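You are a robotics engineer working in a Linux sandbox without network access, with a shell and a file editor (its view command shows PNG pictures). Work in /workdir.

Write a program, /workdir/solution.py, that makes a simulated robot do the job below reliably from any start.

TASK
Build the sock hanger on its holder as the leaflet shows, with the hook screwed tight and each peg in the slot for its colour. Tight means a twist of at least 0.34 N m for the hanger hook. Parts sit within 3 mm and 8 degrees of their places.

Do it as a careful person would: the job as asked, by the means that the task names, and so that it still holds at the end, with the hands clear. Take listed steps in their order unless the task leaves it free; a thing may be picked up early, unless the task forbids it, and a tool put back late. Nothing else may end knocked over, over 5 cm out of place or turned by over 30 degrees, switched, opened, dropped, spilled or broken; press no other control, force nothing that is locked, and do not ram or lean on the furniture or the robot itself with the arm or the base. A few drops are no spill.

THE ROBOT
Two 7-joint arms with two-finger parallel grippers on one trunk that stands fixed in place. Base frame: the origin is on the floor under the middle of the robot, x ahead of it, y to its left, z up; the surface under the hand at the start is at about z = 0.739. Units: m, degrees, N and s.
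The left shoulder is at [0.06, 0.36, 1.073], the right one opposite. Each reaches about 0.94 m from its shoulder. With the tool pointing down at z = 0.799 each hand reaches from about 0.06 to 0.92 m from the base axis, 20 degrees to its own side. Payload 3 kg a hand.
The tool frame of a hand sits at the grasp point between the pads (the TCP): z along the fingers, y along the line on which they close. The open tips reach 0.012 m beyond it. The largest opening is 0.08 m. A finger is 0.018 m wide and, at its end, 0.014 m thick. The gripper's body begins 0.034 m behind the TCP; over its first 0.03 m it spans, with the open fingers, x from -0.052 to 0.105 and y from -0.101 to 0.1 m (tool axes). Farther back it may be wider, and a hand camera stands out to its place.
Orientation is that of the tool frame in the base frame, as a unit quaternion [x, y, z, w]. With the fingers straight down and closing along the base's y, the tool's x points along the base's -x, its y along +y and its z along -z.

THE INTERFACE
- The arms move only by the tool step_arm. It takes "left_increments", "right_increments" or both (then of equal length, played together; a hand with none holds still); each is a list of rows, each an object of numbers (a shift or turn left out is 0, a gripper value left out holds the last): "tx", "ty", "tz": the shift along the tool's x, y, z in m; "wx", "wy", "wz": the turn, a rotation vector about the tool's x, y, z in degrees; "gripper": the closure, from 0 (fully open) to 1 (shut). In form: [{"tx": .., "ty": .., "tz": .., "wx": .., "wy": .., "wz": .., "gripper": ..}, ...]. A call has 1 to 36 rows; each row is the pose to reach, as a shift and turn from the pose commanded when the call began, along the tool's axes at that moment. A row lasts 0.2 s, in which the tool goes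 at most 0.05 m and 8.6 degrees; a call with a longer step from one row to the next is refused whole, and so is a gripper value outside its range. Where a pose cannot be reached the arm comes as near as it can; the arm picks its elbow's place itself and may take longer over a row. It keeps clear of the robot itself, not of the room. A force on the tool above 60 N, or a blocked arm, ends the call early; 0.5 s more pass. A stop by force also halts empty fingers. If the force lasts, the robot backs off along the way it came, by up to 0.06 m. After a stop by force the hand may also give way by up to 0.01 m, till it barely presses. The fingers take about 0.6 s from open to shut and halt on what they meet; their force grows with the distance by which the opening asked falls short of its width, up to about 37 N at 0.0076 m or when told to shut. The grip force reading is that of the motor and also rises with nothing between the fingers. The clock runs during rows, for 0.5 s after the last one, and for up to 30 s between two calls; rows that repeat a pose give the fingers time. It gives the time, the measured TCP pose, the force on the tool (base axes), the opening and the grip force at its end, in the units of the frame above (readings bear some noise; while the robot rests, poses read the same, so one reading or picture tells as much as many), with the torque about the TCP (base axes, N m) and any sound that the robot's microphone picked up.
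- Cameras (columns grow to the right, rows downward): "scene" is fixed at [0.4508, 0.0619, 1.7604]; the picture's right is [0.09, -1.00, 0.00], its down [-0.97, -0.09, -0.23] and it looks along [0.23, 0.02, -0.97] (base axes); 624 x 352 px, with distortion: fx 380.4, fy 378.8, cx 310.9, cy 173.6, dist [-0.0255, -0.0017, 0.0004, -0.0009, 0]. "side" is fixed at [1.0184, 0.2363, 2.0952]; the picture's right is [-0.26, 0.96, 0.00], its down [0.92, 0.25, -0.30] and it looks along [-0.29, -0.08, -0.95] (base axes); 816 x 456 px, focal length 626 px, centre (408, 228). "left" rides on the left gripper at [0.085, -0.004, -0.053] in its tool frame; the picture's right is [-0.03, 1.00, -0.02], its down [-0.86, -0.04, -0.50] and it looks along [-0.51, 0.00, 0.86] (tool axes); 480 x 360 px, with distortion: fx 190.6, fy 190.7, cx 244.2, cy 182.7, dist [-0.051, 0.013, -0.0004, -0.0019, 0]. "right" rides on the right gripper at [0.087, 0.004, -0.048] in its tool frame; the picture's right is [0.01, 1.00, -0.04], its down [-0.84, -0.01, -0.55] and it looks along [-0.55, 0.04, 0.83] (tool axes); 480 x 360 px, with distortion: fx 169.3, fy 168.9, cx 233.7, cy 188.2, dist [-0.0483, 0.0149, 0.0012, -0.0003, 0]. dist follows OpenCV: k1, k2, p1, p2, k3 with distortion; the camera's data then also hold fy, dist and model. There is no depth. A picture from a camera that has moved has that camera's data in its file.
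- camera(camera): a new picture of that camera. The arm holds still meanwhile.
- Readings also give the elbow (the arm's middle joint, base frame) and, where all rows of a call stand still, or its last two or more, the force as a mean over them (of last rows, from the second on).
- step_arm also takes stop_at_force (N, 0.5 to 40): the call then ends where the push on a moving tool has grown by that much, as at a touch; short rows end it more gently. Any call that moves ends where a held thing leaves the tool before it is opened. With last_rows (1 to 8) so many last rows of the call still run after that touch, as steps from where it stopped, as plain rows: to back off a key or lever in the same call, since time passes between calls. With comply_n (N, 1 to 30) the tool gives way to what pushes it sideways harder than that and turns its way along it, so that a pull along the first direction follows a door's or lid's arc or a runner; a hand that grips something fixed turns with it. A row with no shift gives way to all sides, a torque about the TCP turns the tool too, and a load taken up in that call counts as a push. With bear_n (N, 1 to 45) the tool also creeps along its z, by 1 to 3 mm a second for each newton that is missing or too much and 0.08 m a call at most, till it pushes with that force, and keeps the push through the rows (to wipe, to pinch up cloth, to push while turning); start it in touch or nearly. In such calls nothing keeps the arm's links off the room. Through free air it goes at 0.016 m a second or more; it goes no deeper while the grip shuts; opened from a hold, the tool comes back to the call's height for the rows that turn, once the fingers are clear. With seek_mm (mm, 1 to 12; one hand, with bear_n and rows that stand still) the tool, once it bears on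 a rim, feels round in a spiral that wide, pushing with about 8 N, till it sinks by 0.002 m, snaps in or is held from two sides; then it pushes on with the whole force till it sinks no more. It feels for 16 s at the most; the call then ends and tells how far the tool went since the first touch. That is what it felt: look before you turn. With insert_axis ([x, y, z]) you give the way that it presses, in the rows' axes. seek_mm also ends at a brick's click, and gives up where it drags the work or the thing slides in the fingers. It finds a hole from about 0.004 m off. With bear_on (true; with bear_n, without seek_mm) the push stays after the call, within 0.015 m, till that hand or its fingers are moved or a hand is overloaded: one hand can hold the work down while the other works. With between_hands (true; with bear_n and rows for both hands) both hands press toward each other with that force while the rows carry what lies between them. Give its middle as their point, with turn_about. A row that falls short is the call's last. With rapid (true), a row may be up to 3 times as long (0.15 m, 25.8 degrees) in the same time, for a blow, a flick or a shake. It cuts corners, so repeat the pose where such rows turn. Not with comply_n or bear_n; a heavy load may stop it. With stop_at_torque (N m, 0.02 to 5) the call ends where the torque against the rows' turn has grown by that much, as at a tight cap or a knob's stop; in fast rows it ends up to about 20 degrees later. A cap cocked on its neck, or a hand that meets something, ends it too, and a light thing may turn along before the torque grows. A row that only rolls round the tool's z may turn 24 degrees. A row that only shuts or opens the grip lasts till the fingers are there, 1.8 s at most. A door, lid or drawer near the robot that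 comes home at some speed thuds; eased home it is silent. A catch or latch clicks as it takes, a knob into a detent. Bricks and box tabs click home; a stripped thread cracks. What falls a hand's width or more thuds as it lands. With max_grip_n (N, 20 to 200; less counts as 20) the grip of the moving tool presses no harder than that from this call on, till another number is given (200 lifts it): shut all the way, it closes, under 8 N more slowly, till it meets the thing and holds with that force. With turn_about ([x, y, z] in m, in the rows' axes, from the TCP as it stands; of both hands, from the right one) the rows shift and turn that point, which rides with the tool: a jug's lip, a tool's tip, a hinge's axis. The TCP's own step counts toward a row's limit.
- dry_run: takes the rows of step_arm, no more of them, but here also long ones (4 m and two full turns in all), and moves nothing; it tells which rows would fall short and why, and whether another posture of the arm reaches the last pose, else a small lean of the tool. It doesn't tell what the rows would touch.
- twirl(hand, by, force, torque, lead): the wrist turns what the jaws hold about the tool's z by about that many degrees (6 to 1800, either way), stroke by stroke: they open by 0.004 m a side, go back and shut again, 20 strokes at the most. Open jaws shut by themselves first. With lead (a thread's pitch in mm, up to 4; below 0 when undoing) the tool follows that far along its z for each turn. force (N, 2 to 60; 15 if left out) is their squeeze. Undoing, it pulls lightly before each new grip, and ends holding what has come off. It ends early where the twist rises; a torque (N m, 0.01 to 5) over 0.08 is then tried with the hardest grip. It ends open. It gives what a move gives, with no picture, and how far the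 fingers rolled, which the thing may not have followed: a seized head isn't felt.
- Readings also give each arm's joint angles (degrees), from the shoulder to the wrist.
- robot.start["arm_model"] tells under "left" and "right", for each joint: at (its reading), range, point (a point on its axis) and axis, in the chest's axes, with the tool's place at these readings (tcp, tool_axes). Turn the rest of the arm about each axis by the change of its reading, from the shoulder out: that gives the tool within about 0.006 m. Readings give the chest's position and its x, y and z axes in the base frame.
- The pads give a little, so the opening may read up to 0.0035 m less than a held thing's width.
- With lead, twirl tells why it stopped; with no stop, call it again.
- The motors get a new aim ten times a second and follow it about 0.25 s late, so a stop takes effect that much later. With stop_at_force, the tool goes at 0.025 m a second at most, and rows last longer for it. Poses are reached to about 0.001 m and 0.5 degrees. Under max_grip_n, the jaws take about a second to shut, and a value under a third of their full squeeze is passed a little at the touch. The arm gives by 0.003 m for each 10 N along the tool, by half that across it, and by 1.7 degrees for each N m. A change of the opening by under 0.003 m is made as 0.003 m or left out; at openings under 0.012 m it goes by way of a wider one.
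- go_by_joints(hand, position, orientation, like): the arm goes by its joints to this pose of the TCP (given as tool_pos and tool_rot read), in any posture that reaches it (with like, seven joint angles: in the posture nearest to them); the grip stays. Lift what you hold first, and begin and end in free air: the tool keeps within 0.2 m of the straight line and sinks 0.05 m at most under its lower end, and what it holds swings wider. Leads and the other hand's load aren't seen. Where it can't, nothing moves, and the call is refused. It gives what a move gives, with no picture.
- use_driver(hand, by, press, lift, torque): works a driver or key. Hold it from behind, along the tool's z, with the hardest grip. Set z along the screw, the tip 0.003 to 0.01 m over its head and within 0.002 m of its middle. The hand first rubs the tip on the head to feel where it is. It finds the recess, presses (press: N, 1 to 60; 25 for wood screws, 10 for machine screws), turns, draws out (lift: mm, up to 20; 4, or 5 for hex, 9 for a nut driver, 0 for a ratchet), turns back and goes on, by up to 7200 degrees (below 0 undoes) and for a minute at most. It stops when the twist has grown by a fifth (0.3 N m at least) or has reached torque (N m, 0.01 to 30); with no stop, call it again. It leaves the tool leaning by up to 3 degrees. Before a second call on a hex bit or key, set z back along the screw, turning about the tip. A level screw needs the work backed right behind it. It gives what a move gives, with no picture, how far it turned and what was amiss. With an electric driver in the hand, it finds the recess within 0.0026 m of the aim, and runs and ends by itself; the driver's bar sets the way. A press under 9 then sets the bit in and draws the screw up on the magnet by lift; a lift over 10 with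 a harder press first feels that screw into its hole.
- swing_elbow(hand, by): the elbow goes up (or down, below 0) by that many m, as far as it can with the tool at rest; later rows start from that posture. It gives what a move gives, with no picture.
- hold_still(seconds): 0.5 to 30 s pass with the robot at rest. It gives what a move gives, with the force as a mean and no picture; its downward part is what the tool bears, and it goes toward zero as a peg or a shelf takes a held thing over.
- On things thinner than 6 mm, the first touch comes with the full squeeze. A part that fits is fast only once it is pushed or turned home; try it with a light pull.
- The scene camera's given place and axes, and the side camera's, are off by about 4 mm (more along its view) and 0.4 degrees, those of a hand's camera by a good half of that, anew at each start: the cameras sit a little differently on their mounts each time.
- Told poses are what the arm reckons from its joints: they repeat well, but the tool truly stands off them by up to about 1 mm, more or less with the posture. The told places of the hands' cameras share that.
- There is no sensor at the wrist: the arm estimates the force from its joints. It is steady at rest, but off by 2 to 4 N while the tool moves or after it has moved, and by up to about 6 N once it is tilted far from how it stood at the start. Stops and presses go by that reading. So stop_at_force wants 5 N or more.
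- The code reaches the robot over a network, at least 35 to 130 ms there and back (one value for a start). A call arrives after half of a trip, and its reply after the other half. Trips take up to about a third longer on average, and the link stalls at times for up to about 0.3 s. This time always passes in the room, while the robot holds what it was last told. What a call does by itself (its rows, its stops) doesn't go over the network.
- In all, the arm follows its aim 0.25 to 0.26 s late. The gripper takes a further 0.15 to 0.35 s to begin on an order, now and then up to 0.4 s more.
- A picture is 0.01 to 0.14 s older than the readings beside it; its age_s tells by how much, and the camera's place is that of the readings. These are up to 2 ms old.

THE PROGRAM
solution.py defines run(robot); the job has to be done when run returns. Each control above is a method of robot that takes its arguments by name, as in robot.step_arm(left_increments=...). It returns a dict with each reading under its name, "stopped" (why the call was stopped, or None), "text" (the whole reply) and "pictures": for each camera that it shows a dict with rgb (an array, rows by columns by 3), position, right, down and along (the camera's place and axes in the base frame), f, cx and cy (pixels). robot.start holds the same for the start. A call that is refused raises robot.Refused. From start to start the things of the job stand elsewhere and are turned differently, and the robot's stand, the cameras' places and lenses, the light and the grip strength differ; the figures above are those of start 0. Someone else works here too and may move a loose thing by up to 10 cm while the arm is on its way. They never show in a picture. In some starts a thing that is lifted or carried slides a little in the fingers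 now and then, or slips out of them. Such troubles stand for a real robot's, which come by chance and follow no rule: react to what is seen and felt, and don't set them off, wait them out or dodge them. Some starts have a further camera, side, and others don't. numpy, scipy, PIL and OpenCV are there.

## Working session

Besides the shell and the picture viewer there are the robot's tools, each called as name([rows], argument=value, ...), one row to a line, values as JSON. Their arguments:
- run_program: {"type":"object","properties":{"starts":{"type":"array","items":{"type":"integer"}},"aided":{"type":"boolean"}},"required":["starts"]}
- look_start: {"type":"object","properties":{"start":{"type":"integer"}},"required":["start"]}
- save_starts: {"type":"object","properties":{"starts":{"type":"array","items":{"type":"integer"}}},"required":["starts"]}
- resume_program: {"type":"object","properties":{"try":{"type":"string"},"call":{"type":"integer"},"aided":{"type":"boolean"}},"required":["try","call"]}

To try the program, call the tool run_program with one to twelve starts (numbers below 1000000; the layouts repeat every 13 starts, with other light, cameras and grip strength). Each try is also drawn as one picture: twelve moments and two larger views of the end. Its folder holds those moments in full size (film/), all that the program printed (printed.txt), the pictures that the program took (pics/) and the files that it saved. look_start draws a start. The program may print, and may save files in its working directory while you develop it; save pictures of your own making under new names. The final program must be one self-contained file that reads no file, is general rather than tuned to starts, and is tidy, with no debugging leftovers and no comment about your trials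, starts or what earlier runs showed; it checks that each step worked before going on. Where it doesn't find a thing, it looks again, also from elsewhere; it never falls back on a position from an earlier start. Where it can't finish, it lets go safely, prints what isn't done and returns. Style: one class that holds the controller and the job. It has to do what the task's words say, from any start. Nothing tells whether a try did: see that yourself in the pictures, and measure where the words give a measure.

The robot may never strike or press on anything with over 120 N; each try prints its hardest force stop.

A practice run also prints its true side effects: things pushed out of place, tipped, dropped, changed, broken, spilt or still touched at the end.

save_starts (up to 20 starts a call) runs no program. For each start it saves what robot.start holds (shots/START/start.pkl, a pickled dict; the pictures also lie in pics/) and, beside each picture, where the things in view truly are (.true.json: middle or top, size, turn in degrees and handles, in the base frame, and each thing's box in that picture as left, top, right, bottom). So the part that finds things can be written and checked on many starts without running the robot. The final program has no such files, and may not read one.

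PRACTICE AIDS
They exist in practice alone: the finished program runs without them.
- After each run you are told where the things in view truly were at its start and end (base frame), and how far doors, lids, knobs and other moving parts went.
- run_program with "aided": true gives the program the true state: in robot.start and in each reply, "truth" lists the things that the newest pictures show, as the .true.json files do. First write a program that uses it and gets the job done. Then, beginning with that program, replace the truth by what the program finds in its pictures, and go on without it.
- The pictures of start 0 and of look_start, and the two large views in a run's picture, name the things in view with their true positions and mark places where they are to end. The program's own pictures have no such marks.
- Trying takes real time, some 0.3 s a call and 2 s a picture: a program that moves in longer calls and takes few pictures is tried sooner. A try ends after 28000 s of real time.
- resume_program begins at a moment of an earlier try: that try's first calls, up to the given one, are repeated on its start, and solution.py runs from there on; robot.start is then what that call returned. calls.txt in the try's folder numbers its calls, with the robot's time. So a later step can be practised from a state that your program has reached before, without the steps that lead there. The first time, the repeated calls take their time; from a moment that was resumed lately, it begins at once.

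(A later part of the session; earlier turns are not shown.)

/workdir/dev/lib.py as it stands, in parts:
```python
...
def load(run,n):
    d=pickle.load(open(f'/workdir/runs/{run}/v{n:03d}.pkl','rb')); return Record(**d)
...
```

View /workdir/tmp/a.png

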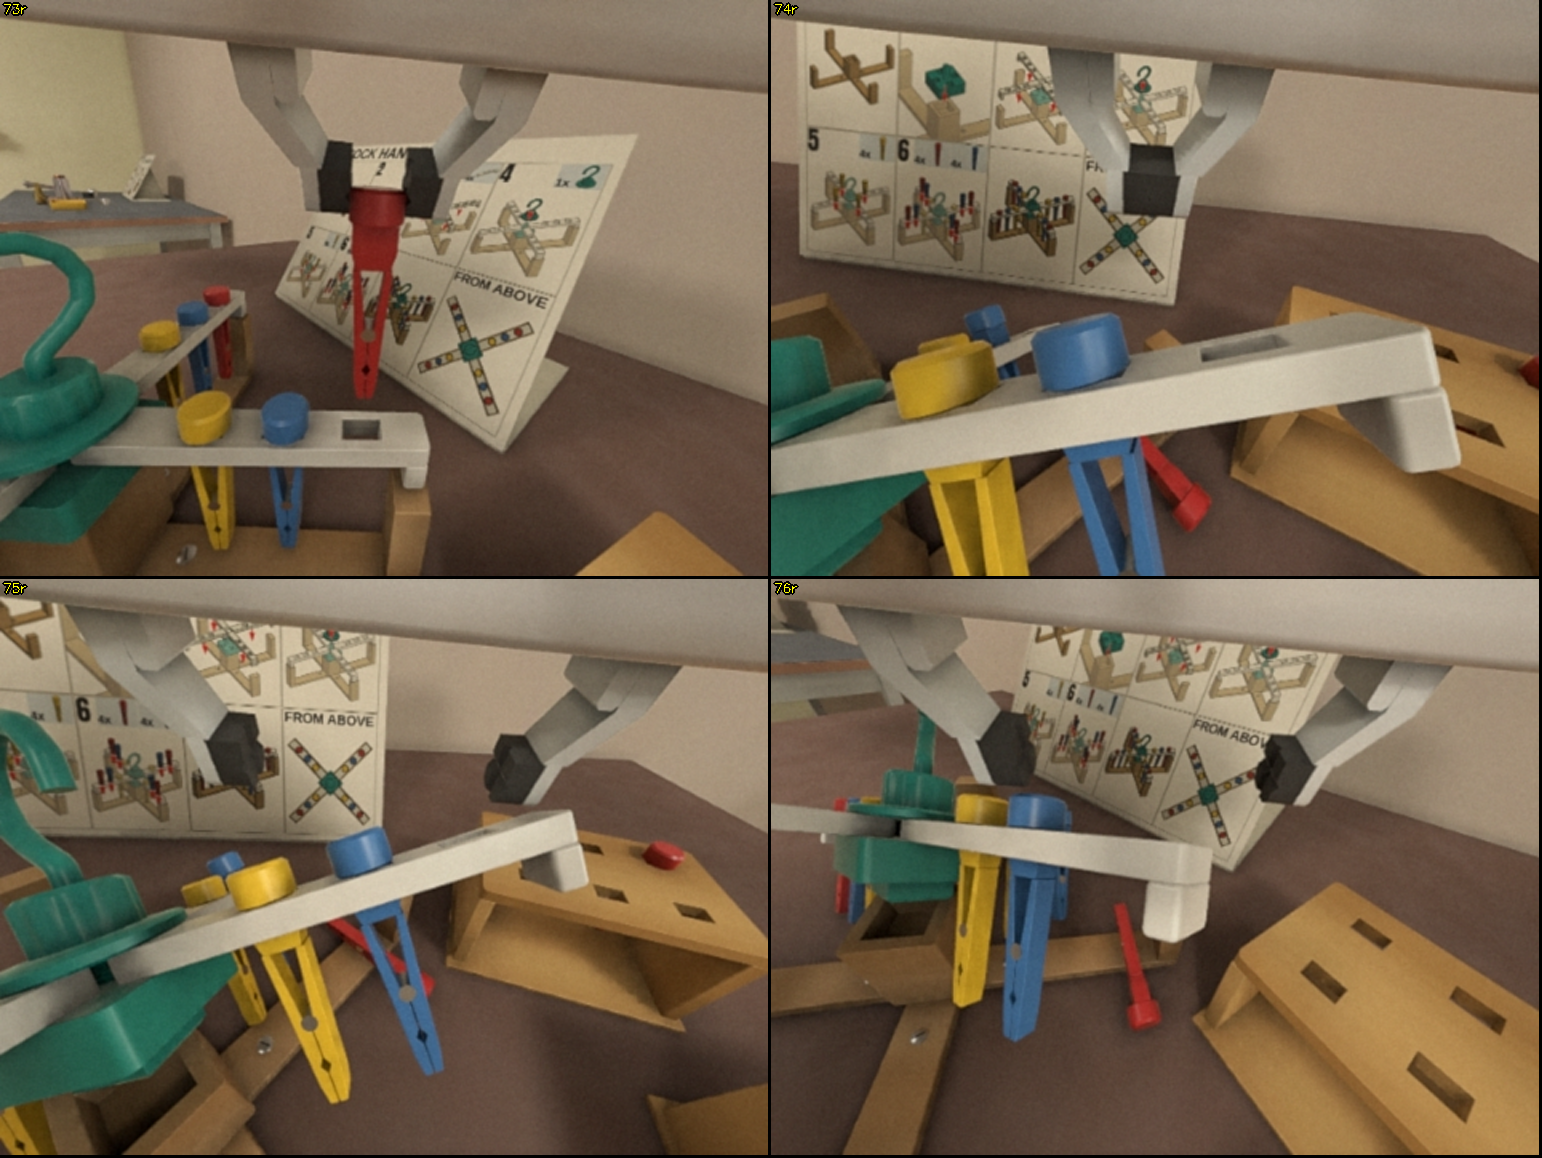

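```bash
cd /workdir; sed -n 1258,1300p runs/023_start17/log.txt | cut -c1-520 | grep -v "^ *=\|travel\|press\|work_in"; ls runs/023_start17/film; cat runs/023_start17/film/*.txt 2>/dev/null | head
```

```text
        PIC 72 right
        held peg 0.90 n62 /1 d [ 0.1 -0.6  0.9] [-2.   1.5  0.8] (831.4 -43.2 915.6|y145.7 t2.5) TRUE d[1.4 2.3 0.1] y145.0 t0
        refit arm 0.86 n280 /8 d [-1.5 -2.8 -0. ] [ 0.  -0.  -2.3] (795.5 -20.5 803.3|y-37.5 t0.0) TRUE d[-0.5  0.5 -0.6] y-37.0 t0
          #519  r 1r   [828.5 -45.3 929.6] F [-0.7, -0.2, 1.7] Tz 0.11 w17.7/38 q [  0  53  30  74  -8  29 -32] t1031  
        PIC 73 right
        held peg 0.87 n60 /1 d [-0.2 -0.1  0.3] [-0.5  0.4 -0.4] (828.8 -45.4 914.7|y142.1 t0.8) TRUE d[1.5 2.8 0.1] y141.0 t2
        refit arm 0.84 n274 /8 d [-0.1 -0.2 -0. ] [0.  0.  0.1] (795.4 -20.7 803.3|y-37.4 t0.0) TRUE d[-0.4  0.7 -0.6] y-37.0 t0
        #521  r 2r   [827.9 -46.  930. ] F [-0.8, -0.4, 1.2] Tz 0.06 w17.7/38 q [ -1  53  30  75  -8  28 -33] t1032  
      insert move[6.9 right peg/red(828.3 -45.9 915.1|y142.5 t0.0) grip(0.0 0.0 16.2|y90.0 t150.0) end(828.7 -46.3 834.9|y142.6 t0.0) final=red peg of arm 4] (828.3 -46.3 849.8|y-127.8 t146.8)
        #522  r 11r  {'stop_at_force': 7} [828.4 -45.8 913.3] F [0.6, -0.1, 2.1] Tz 0.25 w17.7/38 q [ -1  55  30  75  -8  27 -34] t1034 STOP stopped in row 6 (right hand): the force on the tool changed by as much as was asked; the commanded pose now lies on the row's line, as far along as the tool got {'stopped in row 6 (right hand)': "the force on the tool changed by as much as was asked; the commanded pose now lies on the row's line, as far along as the tool got"}
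        feel_in right
          #523  r 3r  {'bear_n': 10, 'seek_mm': 4, 'insert_axis': [0.5460229510097285, 0.0008135395366222486, 0.8377698222805892]} [829.6 -42.2 896.3] F [-3.1, 0.2, 4.4] Tz -0.08 w17.7/38 q [  0  57  30  74  -8  24 -35] t1046 STOP stopped in row 3 (right hand): it sank and bears again, or is held from two sides; the commanded pose is now the measured one {'the right tool went since the first touch': [0.0011, 0.0039, -0.0172], 'stopped in row 3 (right hand)': 'it sank and bears again, or is held from two sides; the 
          #524  r 9r  {'stop_at_force': 36} [828.4 -45.5 855. ] F [-1.0, 1.0, 4.5] Tz 0.0 w17.7/38 q [  0  61  29  73  -8  22 -36] t1049  
          #525  r 6r  {'stop_at_force': 31.5} [828.9 -46.8 845.9] F [-2.2, -0.4, 6.3] Tz 0.22 w17.7/38 q [  0  62  29  72  -8  22 -36] t1050  
          #526  r 1r   [828.9 -46.9 845.7] F [-1.9, 0.0, 3.7] Tz 0.17 w17.7/38 q [  0  62  29  72  -8  22 -36] t1051  
    let_go move[6.9 right peg/red(829.3 -46.7 830.8|y142.8 t0.7) grip(0.0 0.0 16.2|y90.0 t150.0) end(828.7 -46.3 834.9|y142.6 t0.0) final=red peg of arm 4]
      #527  r 1r g27  [828.8 -46.9 845.6] F [-2.3, -0.1, 2.8] Tz 0.19 w27.8/0 q [  0  62  29  72  -8  22 -36] t1052  
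      #528  r 4r   [829.3 -46.4 891.2] F [-1.7, -1.6, 2.5] Tz 0.16 w27.8/0 q [ -1  57  30  74  -8  25 -35] t1054  
    push_home peg/red(829.3 -46.7 830.8|y142.8 t0.7) red peg of arm 4
        #529  r 6r g0  [832.7 -45.4 894.4] F [0.0, -0.6, 1.8] Tz 0.11 w0.0/30 q [19 59  5 55 -9 50 17] t1056  
          #530  r 9r  {'stop_at_force': 40} [835.2 -43.4 868.1] F [1.1, 3.2, 17.8] Tz -0.07 w0.0/29 q [18 62  6 54 -8 47 16] t1058  
          #531  r 13r  {'stop_at_force': 22.2} [838.2 -41.1 858.3] F [8.9, 5.9, 34.2] Tz -0.94 w0.0/30 q [17 65  7 52 -6 47 15] t1061  
          #532  r 8r  {'stop_at_force': 7.0} [840.2 -41.9 855.7] F [0.4, -0.9, 1.7] Tz 0.31 w0.0/31 q [17 65  8 51 -5 47 15] t1063 STOP stopped in row 6 (right hand): the force on the tool changed by as much as was asked; the commanded pose now lies on the row's line, as far along as the tool got {'stopped in row 6 (right hand)': "the force on the tool changed by as much as was asked; the commanded pose now lies on the row's line, as far along as the tool got"}
        feel_in right
          #533  r 3r  {'bear_n': 10, 'seek_mm': 4, 'insert_axis': [0.2517237206967482, -0.12306590787956609, 0.9599426809744236]} [839.4 -40.6 815.9] F [-1.3, -0.1, 2.5] Tz 0.25 w0.0/30 q [18 70  7 48 -5 45 16] t1067 STOP stopped in row 3 (right hand): it sank and bears again, or is held from two sides; the commanded pose is now the measured one {'the right tool went since the first touch': [-0.0008, 0.0004, -0.0328], 'stopped in row 3 (right hand)': 'it sank and bears again, or is held from two sides; the commande
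          #534  r 8r  {'stop_at_force': 40} [839.9 -41.4 854.3] F [-0.6, -0.4, 1.3] Tz 0.0 w0.0/29 q [20 66  4 48 -9 50 16] t1069  
          #535  r 6r  {'stop_at_force': 38.7} [840.3 -41.6 843.2] F [1.1, 1.1, 1.6] Tz 0.18 w0.0/30 q [20 68  4 47 -9 49 16] t1071  
      #536  r 4r   [832.7 -46.3 894.8] F [0.4, 0.8, 1.0] Tz 0.03 w0.0/30 q [20 59  4 55 -9 50 16] t1072  
00_0s.png
01_46s.png
02_127s.png
03_184s.png
04_260s.png
05_404s.png
06_558s.png
07_858s.png
08_1018s.png
09_1194s.png
10_1495s.png
11_1660s.png
```

```bash
cd /workdir; for r in runs/01[589]_* runs/020_* runs/023_*; do awk -v r=$r '/^ *insert move.* peg\//{n++; p=1; k=0; match($0,/end\([^)]*\)/); next} p&&/#/{k++; if(k==1&&/STOP/){print r, NR, substr($0,1,110)}; p=0} END{t+=n; printf "%s %d\n", r, n > "/dev/stderr"}' $r/log.txt; done 2>tmp/o1 | sed 's/  */ /g'; awk '{s+=$2} END{print s}' tmp/o1
```

```text
runs/020_start8 1084 #437 l 11r {'stop_at_force': 7} [ 639.5 -131.6 902.1] F [0.5, 0.8, -0.3] Tz 0.11 w17.6/35 q [ 35 4
runs/020_start8 1097 #442 l 11r {'stop_at_force': 7} [ 639.3 -132.2 901.9] F [0.6, 1.1, 1.0] Tz 0.21 w17.6/34 q [ 36 40
runs/020_start8 1110 #447 l 11r {'stop_at_force': 7} [ 639. -131.4 901.9] F [-0.1, 2.0, 2.8] Tz 0.14 w17.6/35 q [ 36 4
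runs/020_start8 1127 #453 l 11r {'stop_at_force': 7} [ 638.6 -131.7 901.3] F [0.6, 2.0, 2.6] Tz 0.09 w17.6/35 q [ 37 
runs/020_start8 1140 #458 l 11r {'stop_at_force': 7} [ 638.7 -131.7 901.6] F [2.0, 0.5, -0.1] Tz 0.17 w17.6/35 q [ 37 
runs/020_start8 1153 #463 l 11r {'stop_at_force': 7} [ 638.4 -132.4 901.6] F [1.4, -0.7, 1.9] Tz 0.27 w17.6/36 q [ 38 
runs/020_start8 1168 #468 l 11r {'stop_at_force': 7} [662.6 -36.6 913.3] F [2.3, 0.1, 1.9] Tz 0.12 w17.5/35 q [ 32 32 
runs/020_start8 1181 #473 l 11r {'stop_at_force': 7} [662.3 -36.7 913.2] F [1.5, 0.4, 0.6] Tz 0.11 w17.5/35 q [ 32 32 
runs/020_start8 1194 #478 l 11r {'stop_at_force': 7} [662.7 -35.4 913.3] F [2.7, 0.6, 1.7] Tz 0.13 w17.5/35 q [ 28 32 
runs/023_start17 1270 #522 r 11r {'stop_at_force': 7} [828.4 -45.8 913.3] F [0.6, -0.1, 2.1] Tz 0.25 w17.7/38 q [ -1 55 
runs/023_start17 1778 #695 r 11r {'stop_at_force': 7} [658.2 -69.2 913.3] F [-0.9, -0.4, 0.4] Tz 0.08 w17.9/38 q [ 17 30 
runs/023_start17 1794 #702 r 11r {'stop_at_force': 7} [657.7 -69.2 913.1] F [-1.9, 0.5, 0.7] Tz 0.16 w17.9/37 q [ 17 30 
runs/023_start17 1810 #709 r 11r {'stop_at_force': 7} [658.4 -70. 913. ] F [0.3, 0.1, 2.0] Tz 0.0 w17.7/38 q [ 17 30 10
runs/023_start17 1879 #733 r 11r {'stop_at_force': 7} [658.7 -69.7 912.7] F [-0.8, -1.0, 2.5] Tz -0.03 w17.7/38 q [ 18 31
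runs/023_start23 1281 #516 r 11r {'stop_at_force': 7} [673. 35.7 925.3] F [0.5, 1.2, 1.1] Tz 0.06 w17.8/46 q [36 39 -2 8
runs/023_start23 1297 #523 r 11r {'stop_at_force': 7} [671.9 35.2 923.4] F [0.6, -0.1, 0.0] Tz 0.04 w17.8/46 q [36 40 -3 
runs/023_start24 1032 #418 r 11r {'stop_at_force': 7} [ 789.2 -139.7 915.2] F [0.6, 1.1, 2.6] Tz 0.14 w17.4/48 q [ 4 
runs/023_start24 1054 #427 r 11r {'stop_at_force': 7} [ 791.1 -136.4 913.5] F [1.3, 0.9, 3.2] Tz 0.18 w17.4/48 q [ 6 
runs/023_start24 1076 #436 r 11r {'stop_at_force': 7} [ 793.9 -132.4 912.8] F [0.2, 2.1, 3.5] Tz 0.11 w17.4/48 q [ 7 
168
```

```bash
cd /workdir; dev/ln 023_start22 735 830 200 | grep -v "=height\|height_in\|follow"
```

```text
 #261 l 16r g80 [673.6 221.3 870.5] F [-3.0, 2.4, -0.1] Tz -0.13 w79.9/0 t560 
 #262 l 11r {'saf': 12} [673.2 221.2 815.9] F [-3.8, 0.1, 2.1] Tz -0.1 w79.9/0 t563 
 PIC 60 left
 refit hook 0.82 n182 /1 d [ 0.7 0.6 -0.3] [-0.7 1.6 -0.6] (700.3 290.6 755.5|y-115.4 t92.8) 
 #264 l 1r g26 [673.2 221.4 816. ] F [-3.8, 0.2, 2.0] Tz -0.1 w25.4/0 t564 
 #265 l 1r [673.2 222.5 796.2] F [-2.4, 0.0, -0.4] Tz 0.08 w25.4/0 t565 
 #266 l 8r {'saf': 9} [673.9 222.3 757.1] F [-3.0, 1.0, 1.7] Tz -0.03 w25.4/0 t567 
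 #267 l 1r g0 [673.8 222.3 757.1] F [-3.0, 0.9, 1.2] Tz -0.07 w6.6/50 t569 
 #268 l 3r [673.8 222.8 781.9] F [-2.7, 1.5, -1.0] Tz -0.12 w6.6/50 t570 
 travel left (720.0 75.2 833.0|y90.0 t135.0)
 #269 l 14r [719.9 75.2 833.8] F [-1.2, 0.9, 0.2] Tz 0.18 w6.6/50 t573 
 =aim (720.0 75.2 803.0|y90.0 t135.0) 
 #270 l 6r {'saf': 7} [719.7 75.2 807.7] F [-2.1, -1.1, 0.2] Tz 0.34 w6.6/50 t575 
 #271 l 6r {'saf': 7.0} [719.6 74.6 804.6] F [-0.8, 0.8, 2.1] Tz 0.15 w6.6/50 t577 STOP r5 force
 =press True 
 =insert True 
 =deliver True 
 #272 l 1r g26 [719.6 74.7 804.5] F [-0.9, 0.9, 1.5] Tz 0.15 w25.7/0 t578 
 #273 l 4r [720. 75. 848.8] F [-1.9, 0.3, -1.2] Tz 0.19 w25.7/0 t579 
 =next_move move[2.5 right hook/teal(720.0 70.0 730.3|y90.0 t0.0) grip(0.0 0.0 70.5|y180.0 t180.0) end(702.0 -98.9 818.8|y159.5 t0.0) final=hook] 
 travel right (720.0 70.0 860.8|y-90.0 t180.0) 0.08
 #274 l 17r [ 553.2 659.9 1060.3] F [-1.4, -1.8, 0.0] Tz 0.06 w25.7/0 t584 
 #275 r 20r g80 [718.9 70.2 870.7] F [-2.2, -0.9, -2.7] Tz 0.2 w79.5/0 t589 
 #276 r 2r {'saf': 12} [719.3 70.9 861.6] F [-1.4, -0.4, -0.8] Tz 0.11 w79.5/0 t590 
 PIC 61 right
 refit hook 0.72 n152 /1 d [-0.4 -0.2 0. ] [ 0. 0. -2.2] (719.6 69.8 730.3|y87.8 t0.0) 
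 #278 r 1r g26 [719.4 70.8 861.5] F [-1.3, -0.4, -0.9] Tz 0.11 w25.7/0 t591 
 #279 r 2r [718.9 70.8 840.6] F [-0.7, -0.6, -1.3] Tz 0.08 w25.7/0 t592 
 #280 r 8r {'saf': 9} [718.9 70.3 801.4] F [-0.1, 0.4, -0.9] Tz 0.09 w25.7/0 t594 
 #281 r 1r g0 [719.2 69.9 801.5] F [-0.2, -1.8, -1.5] Tz 0.11 w6.6/50 t596 
 #282 r 3r [718.8 69.8 826.6] F [-0.4, -0.8, -2.6] Tz 0.13 w6.6/50 t597 
 travel right (702.0 -98.9 910.3|y-20.5 t180.0)
 #283 r 15r [702.1 -98.7 910.1] F [-0.8, -0.3, -0.3] Tz 0.11 w6.6/50 t600 
 PIC 62 right
 held hook 0.88 n138 /1 d [ 1. -0.5 0.5] [ 0.3 0.9 -0. ] (703.3 -99.2 840.1|y159.3 t0.8) 
 refit hub 0.65 n24 /3 d [-0.9 -0.6 -0. ] [0. 0. 2.6] (701.1 -99.5 780.1|y42.1 t0.0) TRUE d[ 38.9 31.5 -47. ] y-139.0 t132
 #285 r 2r [699.1 -98.7 909.9] F [-1.3, 0.9, -1.3] Tz 0.12 w6.6/50 t601 
 =aim (699.0 -98.7 888.8|y-17.9 t179.1) 
 work_in right (699.0 -98.7 900.8|y-17.9 t179.1) 7
 #286 r 2r {'saf': 7} [699.1 -98.9 904.8] F [-0.2, 0.8, -0.8] Tz 0.09 w6.6/50 t602 
 #287 r 6r {'saf': 7.0} [699.3 -98.7 895.2] F [0.4, -0.7, -2.2] Tz 0.16 w6.6/50 t604 
 =press True 
 =work_in True 
 =insert True 
 =deliver True 
 screw move[2.5 right hook/teal(701.3 -99.5 825.3|y162.2 t0.1) grip(0.0 0.0 70.5|y180.0 t180.0) end(701.1 -99.5 818.8|y162.1 t0.0) final=hook]
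 #288 r 20r {'stop_at_torque': 0.3} [703.1 -98.4 892.9] F [2.5, 0.6, -2.5] Tz 0.08 w6.6/50 t608 
 #289 r 6r {'stop_at_torque': 0.3} [ 703.6 -101. 892.1] F [-0.4, -1.3, -3.3] Tz 0.13 w6.6/50 t610 
 #290 r 1r g60 [ 703.3 -100.8 893. ] F [-0.6, -0.2, -2.3] Tz 0.11 w59.4/0 t612 
 #291 r 20r [ 701.4 -100.3 894.9] F [1.6, 1.2, -1.2] Tz 0.13 w59.4/0 t616 
 #292 r 3r [701.1 -99.6 894.9] F [-0.3, -0.6, -1.2] Tz 0.09 w59.4/0 t617 
 #293 r 1r g0 [701.2 -99.5 895.1] F [-0.5, -0.7, -1.5] Tz 0.09 w0.0/36 t619 
 =screw False 
 #294 r 1r g26 [701.2 -99.5 895.2] F [-0.5, -0.7, -1.5] Tz 0.09 w26.1/0 t620 
 #295 r 4r [700.5 -99.4 939.8] F [1.2, -0.1, -2.1] Tz 0.06 w26.1/0 t621 
 search hook/teal(701.1 -99.5 824.4|y-32.6 t0.0)
 look_at [ 0.7011 -0.0995 0.7303] 0.3 -70
 travel right (678.9 -38.4 940.1|y110.0 t180.0) 0.08
 #296 r 20r g80 [685.3 -55.8 940.4] F [0.7, 0.0, -1.9] Tz 0.16 w79.9/0 t626 
 #297 r 8r g80 [678.7 -38. 940.1] F [-0.3, -1.3, -2.0] Tz 0.1 w79.9/0 t628 
 PIC 63 right
 look_at [ 0.7011 -0.0995 0.7303] 0.3 70
 travel right (678.9 -160.6 940.1|y-110.0 t180.0) 0.08
 #299 r 18r g80 [ 679.6 -160.8 940.2] F [-0.1, 1.9, 0.7] Tz -0.01 w79.9/0 t632 
```

```bash
cd /workdir/dev; cat sim.py; tail -12 ../runs/023_start12/log.txt | cut -c1-200; ls ../runs/023_start12/v*.pkl | tail -1
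```

```text
"""teleport simulation of the planner: sim.py STEPS RUN... | sim.py STEPS rand FIRST COUNT"""
from lib import *
def prepared(run):
    N=len(glob.glob(f'/workdir/runs/{run}/v*.pkl'))
    for n in range(13,N):
        b=builder(run,n)
        if b.ground is not None: break
    b.ground=table_top(b.parts,b.holder.pose[:3,3],b.scale)
    return b
def random_layout(seed):
    r=np.random.default_rng(seed); U=r.uniform
    b=HangerBuilder.__new__(HangerBuilder); b.table=U(.728,.75); b.scale=U(.96,1.04); b.failed_moves=[]; b.lost=[]
    F=shift((U(.69,.75),U(-.11,.17),b.table))@turn(Z,U(-8,8))
    b.holder=new_part('holder',F@turn(Z,45+U(-8,8)))
    b.leaflet=new_part('leaflet',F@shift((U(.19,.3),U(0,.1),0))@turn(Z,U(-4,4))@turn(Y,30))
    b.parts=[b.holder,b.leaflet]
    def free(p,m=1):
        pts=apply(p.pose,b.scale*part_points(p.kind)); return depth_in(relief(b.parts,b.table,b.scale)[m],pts).max()<0.5*MM
    for dx,yaw in ((.11,U(-35,35)),(-.09,U(-15,15))):
        for k in range(99):
            p=new_part('rack',F@shift((dx+U(-.03,.03),U(-.29,-.19),0))@turn(Z,90+yaw))
            if free(p): break
        b.parts+=[p]+[new_part('peg',pl,c,p) for pl,c in zip(rack_places(p.pose,b.scale),r.permutation(list(PEG_TINTS)*2))]
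    for kind in ['hub','hook']+['arm']*4:
        rest=[x for x in rests(kind) if (x[2,2]>.999 if kind!='hook' else abs(x[2,0])>.9)]
        while True:
            p=new_part(kind,F@shift((U(-.19,.2),U(-.09,.44),0))@turn(Z,U(0,360))@scaled(rest[r.integers(len(rest))],b.scale),'white' if kind=='arm' else 'teal')
            if free(p,0) and apply(inverse(F)@p.pose,part_points(kind))[:,0].min()>-.21 and np.linalg.norm(middle_of(p,1)[:2]-SHOULDER[:2])<0.87: break
        b.parts.append(p)
    b.ground=np.zeros(np.int32(cells_of(AREA[1])),np.uint8)
    cv2.fillConvexPoly(b.ground,cv2.convexHull(np.int32(cells_of(apply(F,[(x,y,0) for x in (-.17,.3) for y in (-.58,.58)]))[:,::-1])),1)
    return b
def play(b,last=3,verbose=True):
    steps=b.lay_out(['yellow','blue','red']); b.seats=sum(steps,[]); out=[]; t=time.time(); ok=True
    for seats in steps[:last]:
        for _ in range(12):
            empty=[s for s in seats if s.part is None]
            if not empty: break
            m=b.next_move(empty)
            if m is None: break
            w=b.way_out(m.part,b.others(m.part)); m.part.pose=pose_of(m.place); m.part.carrier=None
            if m.place.on is not None:
                m.place.part=m.part
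                if m.part.kind=='peg': m.part.carrier=m.place.on.part
            out.append('%s%s%s%.0f%s'%(m.part.kind[:2],m.hand[0].upper(),'~' if m.rough else '',m.cost,('' if hasattr(m.place,'name') else '>')+('x' if w.any() else '')))
        if any(s.part is None for s in seats):
            ok=False; out.append('FAIL '+' '.join(ps(p.pose) for p in b.others(*[s.part for s in b.seats]) if p.kind in ('hub','arm','hook'))); break
    print(' '.join(out),'[%.0fs]'%(time.time()-t),flush=True); return ok
def topview(b,extra=(),tool=None,opening=0.03,t=''):
    h=relief(b.parts+list(extra),b.table,b.scale)[0]-b.table
    im=cv2.applyColorMap(np.uint8(np.clip(h/0.12,0,1)*255),cv2.COLORMAP_TURBO)[...,::-1].copy(); im[h<1e-3]=40; im[(h<1e-3)&(b.ground==0)]=0
    for s in (1,-1):
        for r in (796,880): cv2.circle(im,tuple(np.int32(cells_of(SHOULDER*(1,s,1))[::-1]).tolist()),r,(90,90,160))
    if tool is not None:
        p,sp,_=hand_points(); p=apply(tool,p+np.outer(sp*opening,Y))
        for c in np.int32(cells_of(p)): cv2.circle(im,(int(c[1]),int(c[0])),1,(255,255,255),-1)
    return label(cv2.resize(im[60:660][::-1,::-1],None,fx=.27,fy=.27,interpolation=cv2.INTER_AREA),t)
if __name__=='__main__':
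    if sys.argv[2]=='rand':
        for s in range(int(sys.argv[3]),int(sys.argv[3])+int(sys.argv[4])):
            print(s,end=' '); play(random_layout(s),int(sys.argv[1]))
    else:
        for run in sys.argv[2:]:
            print(run[-7:],end=' '); play(prepared(run),int(sys.argv[1]))
      #357  r 1r g28  [724.  -54.8 842.4] F [-1.3, 0.9, 1.1] Tz -0.02 w28.1/0 q [   3   52   28   79  -27   54 -147] t687  
      #358  r 4r   [723.7 -55.4 887.4] F [-1.5, 1.9, 0.9] Tz -0.22 w28.1/0 q [   2   48   29   80  -25   58 -147] t688  
    PIC 56 right
    sits peg/yellow(723.4 -54.4 830.1|y-129.5 t0.2) yellow peg of arm 3 view56
      height_in_place peg/yellow(723.4 -54.4 830.1|y-129.5 t0.2) yellow peg of arm 3 view56
        refit arm 0.92 n133 /8 d [-0.3  0.1 -0. ] [-0.  -0.  -0.1] (707.8 -72.9 806.5|y-129.6 t0.0) TRUE d[ 0.2 -1.1 -1.2] y-130.0 t0
        refit peg 0.90 n70 /8 d [-0.5 -0.2 -0.5] [ 0.1  0.2 -0.1] (722.9 -54.6 829.6|y-129.6 t0.0) TRUE d[ 0.1 -1.4  0.3] y-128.0 t0
      =height_in_place -0.0003547 
    =sits True 
  next_move [yellow peg of arm 1]
#360  r 20r   [ 593.4 -509.1 1017.7] F [-1.2, 1.2, 0.8] Tz -0.24 w28.1/0 q [-22   4   6 121   0  54 -61] t695  
#361  r 6r   [ 550.2 -659.9 1059.1] F [-1.6, 1.6, 0.3] Tz -0.12 w28.1/0 q [-29   5  -2 113   0  61 -31] t696  
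../runs/023_start12/v056.pkl
```

```bash
cd /workdir/dev; cat > h4.py <<'E'
from lib import *
for n in range(int(sys.argv[2]),int(sys.argv[3])+1):
    d=load(sys.argv[1],n); print(n,[(x['name'][7:],np.int32(1000*np.array(x['centre'])).tolist(),x['yaw'],x['tilt']) for x in d.truth if any(k in x['name'] for k in sys.argv[4:])])
E
python h4.py 023_start22 54 61 hub arm; cd ..; dev/ln 023_start22 650 736 170 | grep -v "=height\|height_in\|follow"
```

```text
54 [('hub', [740, -68, 759], -139.0, 132), ('arm', [828, -60, 746], -10.0, 90), ('arm', [797, -123, 750], -47.0, 140), ('arm', [719, 70, 742], -90.0, 0), ('arm', [693, -3, 750], 129.0, 140)]
55 [('hub', [740, -68, 759], -139.0, 132), ('arm', [828, -60, 746], -10.0, 90), ('arm', [797, -123, 750], -47.0, 140), ('arm', [719, 70, 742], -90.0, 0), ('arm', [693, -3, 750], 129.0, 140)]
56 [('hub', [740, -68, 759], -139.0, 132), ('arm', [828, -60, 746], -10.0, 90), ('arm', [797, -123, 750], -47.0, 140), ('arm', [719, 70, 742], -90.0, 0), ('arm', [693, -3, 750], 129.0, 140)]
57 [('hub', [740, -68, 759], -139.0, 132), ('arm', [828, -60, 746], -10.0, 90), ('arm', [797, -123, 750], -47.0, 140), ('arm', [764, -48, 827], 39.0, 0), ('arm', [693, -3, 750], 129.0, 140)]
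58 [('hub', [740, -68, 759], -139.0, 132), ('arm', [828, -60, 746], -10.0, 90), ('arm', [797, -123, 750], -47.0, 140), ('arm', [765, -47, 806], 39.0, 2), ('arm', [693, -3, 750], 129.0, 140)]
59 [('hub', [740, -68, 759], -139.0, 132), ('arm', [828, -60, 746], -10.0, 90), ('arm', [797, -123, 750], -47.0, 140), ('arm', [765, -47, 806], 39.0, 2), ('arm', [693, -3, 750], 129.0, 140)]
60 [('hub', [740, -68, 759], -139.0, 132), ('arm', [828, -60, 746], -10.0, 90), ('arm', [797, -123, 750], -47.0, 140), ('arm', [765, -47, 806], 39.0, 2), ('arm', [693, -3, 750], 129.0, 140)]
61 [('hub', [740, -68, 759], -139.0, 132), ('arm', [828, -60, 746], -10.0, 90), ('arm', [797, -123, 750], -47.0, 140), ('arm', [765, -47, 806], 39.0, 2), ('arm', [693, -3, 750], 129.0, 140)]
 look_at [0.718 0.116 0.7363] 0.16 110
 travel left (718.0 121.0 824.9|y-90.0 t180.0) 0.08
 #234 l 12r g80 [717.9 121.7 870. ] F [-1.9, -0.6, 0.1] Tz 0.17 w79.9/0 t498 
 #235 l 10r {'saf': 12} [718.1 121.1 825. ] F [-2.2, -0.8, 2.0] Tz 0.16 w79.9/0 t501 
 PIC 55 left
 take_note arm/white(718.7 70.0 730.6|y-89.7 t0.0) view55
 =search True cpu7.1
 =pick None cpu8.3
 =next_move move[4.8 right arm/white(718.7 70.0 730.6|y-89.7 t0.0) grip(-4.9 0.0 21.0|y-0.0 t180.0) end(763.7 -48.1 796.8|y39.5 t0.0) final=arm 1] 
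 travel right (718.6 74.9 811.6|y-89.7 t180.0) 0.08
 #237 l 16r [ 550.3 660.7 1060.4] F [-2.4, -1.0, -0.5] Tz 0.04 w79.9/0 t511 
 #238 r 20r g80 [719.6 75. 870.2] F [-0.9, -2.0, -1.1] Tz 0.06 w79.9/0 t516 
 #239 r 12r {'saf': 12} [719.6 74.6 812. ] F [-0.5, -1.4, -0.6] Tz 0.05 w79.9/0 t519 
 PIC 56 right
 refit arm 0.97 n166 /10 d [ 0.2 -0.2 -0. ] [-0. 0. 0.] (718.9 69.8 730.6|y-89.7 t0.0) TRUE d[0.1 0.2 0.4] y-90.0 t0
 #241 r 1r g36 [719.6 74.6 811.8] F [-0.4, -1.4, -0.6] Tz 0.05 w36.0/0 t520 
 #242 r 2r [719.2 74.9 791.3] F [0.1, 0.5, -0.9] Tz 0.14 w36.0/0 t521 
 #243 r 8r {'saf': 9} [719.5 74.9 751.7] F [-0.1, -1.0, -2.8] Tz 0.17 w36.0/0 t523 
 #244 r 1r g0 [719.5 75. 751.8] F [-0.4, -1.0, -3.0] Tz 0.17 w19.8/50 t525 
 #245 r 3r [719.3 75.1 776.6] F [0.1, -0.9, -1.4] Tz 0.05 w19.8/50 t526 
 travel right (759.9 -51.2 837.9|y39.5 t180.0)
 #246 r 20r [758.5 -44.3 864.8] F [0.0, 1.3, -1.3] Tz 0.12 w19.8/50 t530 
 #247 r 3r [760.2 -51.2 837.2] F [-0.5, 0.4, -0.5] Tz 0.07 w19.8/50 t532 
 PIC 57 right
 held arm 0.91 n136 /1 d [-0.2 -0.2 -0.7] [-0.3 0.3 0. ] (763.8 -48.3 815.5|y39.4 t0.5) TRUE d[0.2 0.2 0.5] y39.0 t0
 refit hub 1.00 n6 /3 d [0. 0. 0.] [0. 0. 0.] (702.0 -98.9 780.1|y39.5 t0.0) TRUE d[ 38. 30.9 -47. ] y-139.0 t132
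 #249 r 2r [760.2 -51.8 838.2] F [-0.8, 0.3, -2.0] Tz 0.08 w19.8/50 t533 
 =aim (760.0 -51.2 818.5|y39.4 t179.6) 
 work_in right (760.0 -51.2 818.5|y39.4 t179.6) 7
 #250 r 4r {'saf': 7} [760. -52. 822.1] F [0.0, 0.6, -1.1] Tz 0.06 w19.8/50 t534 
 #251 r 5r {'saf': 7.0} [761.2 -50.8 816.5] F [-2.7, 0.3, 4.7] Tz 0.16 w19.8/49 t536 
 =press True 
 =work_in True 
 =insert True 
 =deliver True 
 #252 r 1r g36 [761.3 -50.9 816.5] F [-1.3, 1.8, -2.0] Tz 0.12 w36.0/0 t537 
 #253 r 4r [759.8 -51.1 857.8] F [0.3, 0.9, -2.3] Tz -0.01 w36.0/0 t538 
 PIC 58 right
 refit hub 0.43 n31 /3 d [0. 0. 0.] [0. 0. 0.] (702.0 -98.9 780.1|y39.5 t0.0) TRUE d[ 38. 30.9 -47. ] y-139.0 t132
 refit arm 0.75 n128 /1 d [-0.6 -0.1 -0.7] [-0.2 0.3 -0. ] (764.5 -47.7 794.2|y39.4 t0.3) TRUE d[0.5 0.8 0.8] y39.0 t2
 look_at [ 0.7637 -0.0481 0.7968] 0.16 0
 travel right (745.9 -48.1 869.4|y180.0 t180.0) 0.08
 #255 r 20r g80 [749.8 -49.5 866.5] F [0.7, -0.4, -2.3] Tz 0.13 w79.5/0 t543 
 #256 r 8r g80 [745.9 -48.7 870. ] F [0.7, 1.4, -3.3] Tz 0.08 w79.5/0 t546 
 #257 r 1r {'saf': 12} [745.9 -48.3 868.8] F [1.1, -0.5, -0.4] Tz 0.08 w79.5/0 t546 
 PIC 59 right
 refit hub 0.53 n41 /3 d [0. 0. 0.] [0. 0. 0.] (702.0 -98.9 780.1|y39.5 t0.0) TRUE d[ 38. 30.9 -47. ] y-139.0 t132
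 refit arm 0.91 n211 /1 d [-0.7 -0.3 1. ] [ 0.5 -0.2 -0.7] (763.8 -48.1 795.3|y38.7 t0.8) TRUE d[ 1.3 1.2 -0.3] y39.0 t2
 =sits True 
=do_step None cpu28.5
do_step [hook]
 =next_move move[15.0 left hook/teal(699.6 290.0 755.8|y-130.2 t94.0) grip(5.2 0.0 72.7|y-0.0 t135.0) end(720.0 70.0 730.3|y90.0 t0.0) final=station] cpu3.2
 travel left (673.8 221.9 815.9|y70.8 t131.0) 0.08
 #259 r 17r [ 550.5 -659.9 1061. ] F [-0.4, 1.1, -2.8] Tz 0.08 w79.5/0 t554 
 #260 go_by_joints l 1r {'hand': 'left', 'like': [-31, 5, 0, 113, 0, 61, -31], 'position': [0.5506, 0.6599, 1.0601], 'orientation': [0.0, 1.0, 0.001, 0.001]} [ 550.6 660.
 #261 l 16r g80 [673.6 221.3 870.5] F [-3.0, 2.4, -0.1] Tz -0.13 w79.9/0 t560 
 #262 l 11r {'saf': 12} [673.2 221.2 815.9] F [-3.8, 0.1, 2.1] Tz -0.1 w79.9/0 t563 
```

```bash
cd /workdir/dev; python h4.py 023_start22 40 50 hub arm; cd ..; dev/ln 023_start22 520 612 190 | grep -v "=height\|height_in\|follow"
```

```text
40 [('hub', [702, -99, 806], 39.0, 0), ('arm', [772, 180, 742], -43.0, 0), ('arm', [753, -161, 808], -51.0, 0), ('arm', [787, -570, 742], 165.0, 0), ('arm', [699, 86, 742], -111.0, 0)]
41 [('hub', [702, -99, 806], 39.0, 0), ('arm', [772, 180, 742], -43.0, 0), ('arm', [753, -161, 808], -51.0, 0), ('arm', [787, -570, 742], 165.0, 0), ('arm', [699, 86, 742], -111.0, 0)]
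42 [('hub', [702, -99, 806], 39.0, 0), ('arm', [639, -151, 829], -140.0, 0), ('arm', [753, -161, 808], -51.0, 0), ('arm', [787, -570, 742], 165.0, 0), ('arm', [699, 86, 742], -111.0, 0)]
43 [('hub', [702, -99, 806], 40.0, 0), ('arm', [641, -150, 808], -140.0, 0), ('arm', [753, -161, 808], -51.0, 0), ('arm', [787, -570, 742], 165.0, 0), ('arm', [699, 86, 742], -111.0, 0)]
44 [('hub', [702, -99, 806], 40.0, 0), ('arm', [641, -150, 808], -140.0, 0), ('arm', [753, -161, 808], -51.0, 0), ('arm', [787, -570, 742], 165.0, 0), ('arm', [699, 86, 742], -111.0, 0)]
45 [('hub', [702, -99, 806], 40.0, 0), ('arm', [641, -150, 808], -140.0, 0), ('arm', [753, -161, 808], -51.0, 0), ('arm', [787, -570, 742], 165.0, 0), ('arm', [650, -37, 828], 130.0, 0)]
46 [('hub', [702, -99, 806], 39.0, 0), ('arm', [641, -150, 808], -140.0, 0), ('arm', [753, -161, 808], -51.0, 0), ('arm', [787, -570, 742], 165.0, 0), ('arm', [651, -37, 808], 129.0, 0)]
47 [('hub', [702, -99, 806], 39.0, 0), ('arm', [641, -150, 808], -140.0, 0), ('arm', [753, -161, 808], -51.0, 0), ('arm', [787, -570, 742], 165.0, 0), ('arm', [651, -37, 808], 129.0, 0)]
48 [('hub', [740, -68, 759], -139.0, 132), ('arm', [828, -60, 746], -10.0, 90), ('arm', [797, -123, 750], -47.0, 140), ('arm', [719, 70, 742], -90.0, 0), ('arm', [693, -3, 750], 129.0, 140)]
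49 [('hub', [740, -68, 759], -139.0, 132), ('arm', [828, -60, 746], -10.0, 90), ('arm', [797, -123, 750], -47.0, 140), ('arm', [719, 70, 742], -90.0, 0), ('arm', [693, -3, 750], 129.0, 140)]
50 [('hub', [740, -68, 759], -139.0, 132), ('arm', [828, -60, 746], -10.0, 90), ('arm', [797, -123, 750], -47.0, 140), ('arm', [719, 70, 742], -90.0, 0), ('arm', [693, -3, 750], 129.0, 140)]
 #187 l 1r g0 [705.8 104.3 751.5] F [-0.7, -0.5, 2.5] Tz 0.12 w19.8/50 t405 
 #188 l 3r [705.8 103.8 776.8] F [-1.8, -1.0, -0.5] Tz 0.04 w19.8/50 t406 
 travel left (663.1 -52.4 837.9|y129.7 t180.0)
 #189 l 20r [662.8 -52.2 865.4] F [-1.5, 0.7, -0.1] Tz 0.01 w19.8/50 t411 
 #190 l 1r [662.9 -52.4 837.7] F [-2.4, -0.9, 1.0] Tz 0.09 w19.8/50 t412 
 PIC 45 left
 held arm 0.96 n135 /1 d [-0.3 -0.2 -0.1] [-0.1 -0.1 0.1] (650.1 -37.6 816.5|y129.5 t0.3) TRUE d[-0.1 0.5 0.5] y130.0 t0
 refit hub 0.60 n6 /3 d [0. 0. 0.] [0. 0. 0.] (701.6 -98.8 780.1|y39.7 t0.0) TRUE d[ 0.4 -0.2 0. ] y40.0 t0
 #192 l 2r [663.1 -52.3 838. ] F [-3.1, -0.9, 0.4] Tz 0.12 w19.8/50 t413 
 =aim (663.4 -52.2 817.9|y129.6 t179.9) 
 work_in left (663.4 -52.2 817.9|y129.6 t179.9) 7
 #193 l 4r {'saf': 7} [663.9 -51.9 822.3] F [-3.4, -0.2, 1.7] Tz 0.02 w19.8/50 t414 
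 #194 l 6r {'saf': 7.0} [663.5 -52.6 817.3] F [-2.5, 1.3, 2.2] Tz 0.17 w19.8/50 t416 STOP r6 force
 =press True 
 =work_in True 
 =insert True 
 =deliver True 
 #195 l 1r g36 [663.4 -51.7 817.4] F [-2.4, 0.1, 1.9] Tz 0.09 w36.0/0 t417 
 #196 l 4r [663. -51.8 861.8] F [-1.6, 0.4, -1.8] Tz 0.01 w36.0/0 t418 
 PIC 46 left
 refit hub 0.92 n97 /3 d [ 0.4 -0.1 0. ] [-0. -0. -0.2] (702.0 -98.9 780.1|y39.5 t0.0) TRUE d[-0. -0.1 0. ] y39.0 t0
 refit arm 0.94 n155 /1 d [-0.1 0.8 0.1] [0.1 0.1 0. ] (650.7 -36.9 796.2|y129.5 t0.1) TRUE d[ 0.3 -0.1 0.8] y129.0 t0
 =sits True 
 =next_move move[34.4 right arm/white(786.5 -570.6 765.5|y164.9 t178.7) grip(-0.0 -0.0 8.6|y0.0 t0.0) end(720.0 70.0 752.3|y-90.0 t180.0) final=station] cpu2.6
 travel right (786.5 -570.4 816.9|y164.9 t178.7) 0.08
 #198 l 19r [ 549.1 659.1 1062.8] F [-2.8, -0.1, 0.5] Tz -0.04 w36.0/0 t426 
 #199 r 8r g80 [ 787.1 -569.9 869.4] F [-0.8, 0.1, -0.8] Tz 0.08 w79.9/0 t428 
 #200 r 11r {'saf': 12} [ 786.4 -570.3 815.8] F [-1.2, -0.7, 0.0] Tz 0.2 w79.9/0 t430 
 PIC 47 right
 refit arm 0.79 n166 /10 d [-0.2 -0. -0. ] [-0.4 -0. -0. ] (786.2 -570.6 765.5|y164.8 t179.1) TRUE d[ 0.7 0.4 -12.5] y165.0 t0
 #202 r 1r g36 [ 786.4 -570.3 815.8] F [-1.2, -0.7, -0.2] Tz 0.21 w35.6/0 t432 
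 #203 r 1r [ 786. -570.6 795.9] F [-0.8, 0.7, -1.6] Tz 0.16 w35.6/0 t433 
 #204 r 8r {'saf': 9} [ 786.4 -570.4 757.1] F [0.7, 0.3, -0.7] Tz 0.12 w35.6/0 t435 
 #205 r 1r g0 [ 786.3 -570.4 757. ] F [0.8, 0.1, -0.8] Tz 0.12 w19.8/50 t436 
 #206 r 3r [ 785.8 -570.5 781.8] F [-1.8, 0.5, -3.8] Tz 0.17 w19.8/50 t437 
 travel right (720.0 70.0 773.8|y-90.0 t180.0)
 #207 r 20r [719.7 68.6 856.6] F [-1.9, 0.6, -3.9] Tz 0.09 w19.8/51 t442 {'heard': 'thud'}
 #208 r 4r [719.8 70.5 774. ] F [-0.5, -0.8, -1.9] Tz 0.12 w19.8/50 t443 
 =aim (720.0 70.0 743.8|y-90.0 t180.0) 
 #209 r 6r {'saf': 7} [719.9 70.4 757. ] F [-0.8, 2.3, -0.5] Tz 0.04 w19.8/50 t445 STOP r6 force
 =press False 
 =insert True 
 =deliver True 
 #210 r 1r g36 [719.2 69.8 756.8] F [0.6, 1.3, -0.4] Tz 0.11 w35.6/0 t446 
 #211 r 4r [719.1 69.8 802.4] F [-0.3, -1.0, -1.1] Tz 0.05 w35.6/0 t447 
 =next_move move[22.9 left arm/white(720.0 70.0 752.3|y-90.0 t180.0) grip(-34.2 -0.0 6.7|y180.0 t15.0) end(760.0 354.4 799.1|y90.0 t90.0) final=station] cpu2.6
 travel left (720.0 104.2 805.7|y90.0 t165.0) 0.08
 #212 r 20r [ 578.1 -548.3 1032.8] F [-1.6, -0.7, -1.2] Tz 0.07 w35.6/0 t455 
 #213 r 3r [ 550.9 -659.5 1062.7] F [0.8, 0.3, -0.7] Tz 0.14 w35.6/0 t457 
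 #214 l 16r g80 [718.7 102.2 871. ] F [-1.5, 0.6, 0.5] Tz 0.03 w79.9/0 t461 
 #215 l 13r {'saf': 12} [719.4 103.8 806.4] F [-2.3, -1.1, 3.4] Tz 0.21 w79.9/0 t464 
 PIC 48 left
 refit arm 0.52 n110 /10 d [0. 0. 0.] [0. 0. 0.] (720.0 70.0 752.3|y-90.0 t180.0) TRUE d[-1. -0. 0.7] y-90.0 t0
 =confirm False 
 look_at [0.72 0.07 0.7367] 0.2 -45
 travel left (709.4 80.6 859.9|y135.0 t180.0) 0.08
 #217 l 6r g80 [709.2 80.8 870.7] F [-1.2, 0.6, -1.3] Tz 0.03 w79.9/0 t466 
 #218 l 3r {'saf': 12} [709.2 79.9 860.9] F [-2.9, -0.2, 0.2] Tz 0.13 w79.9/0 t467 
 PIC 49 left
```

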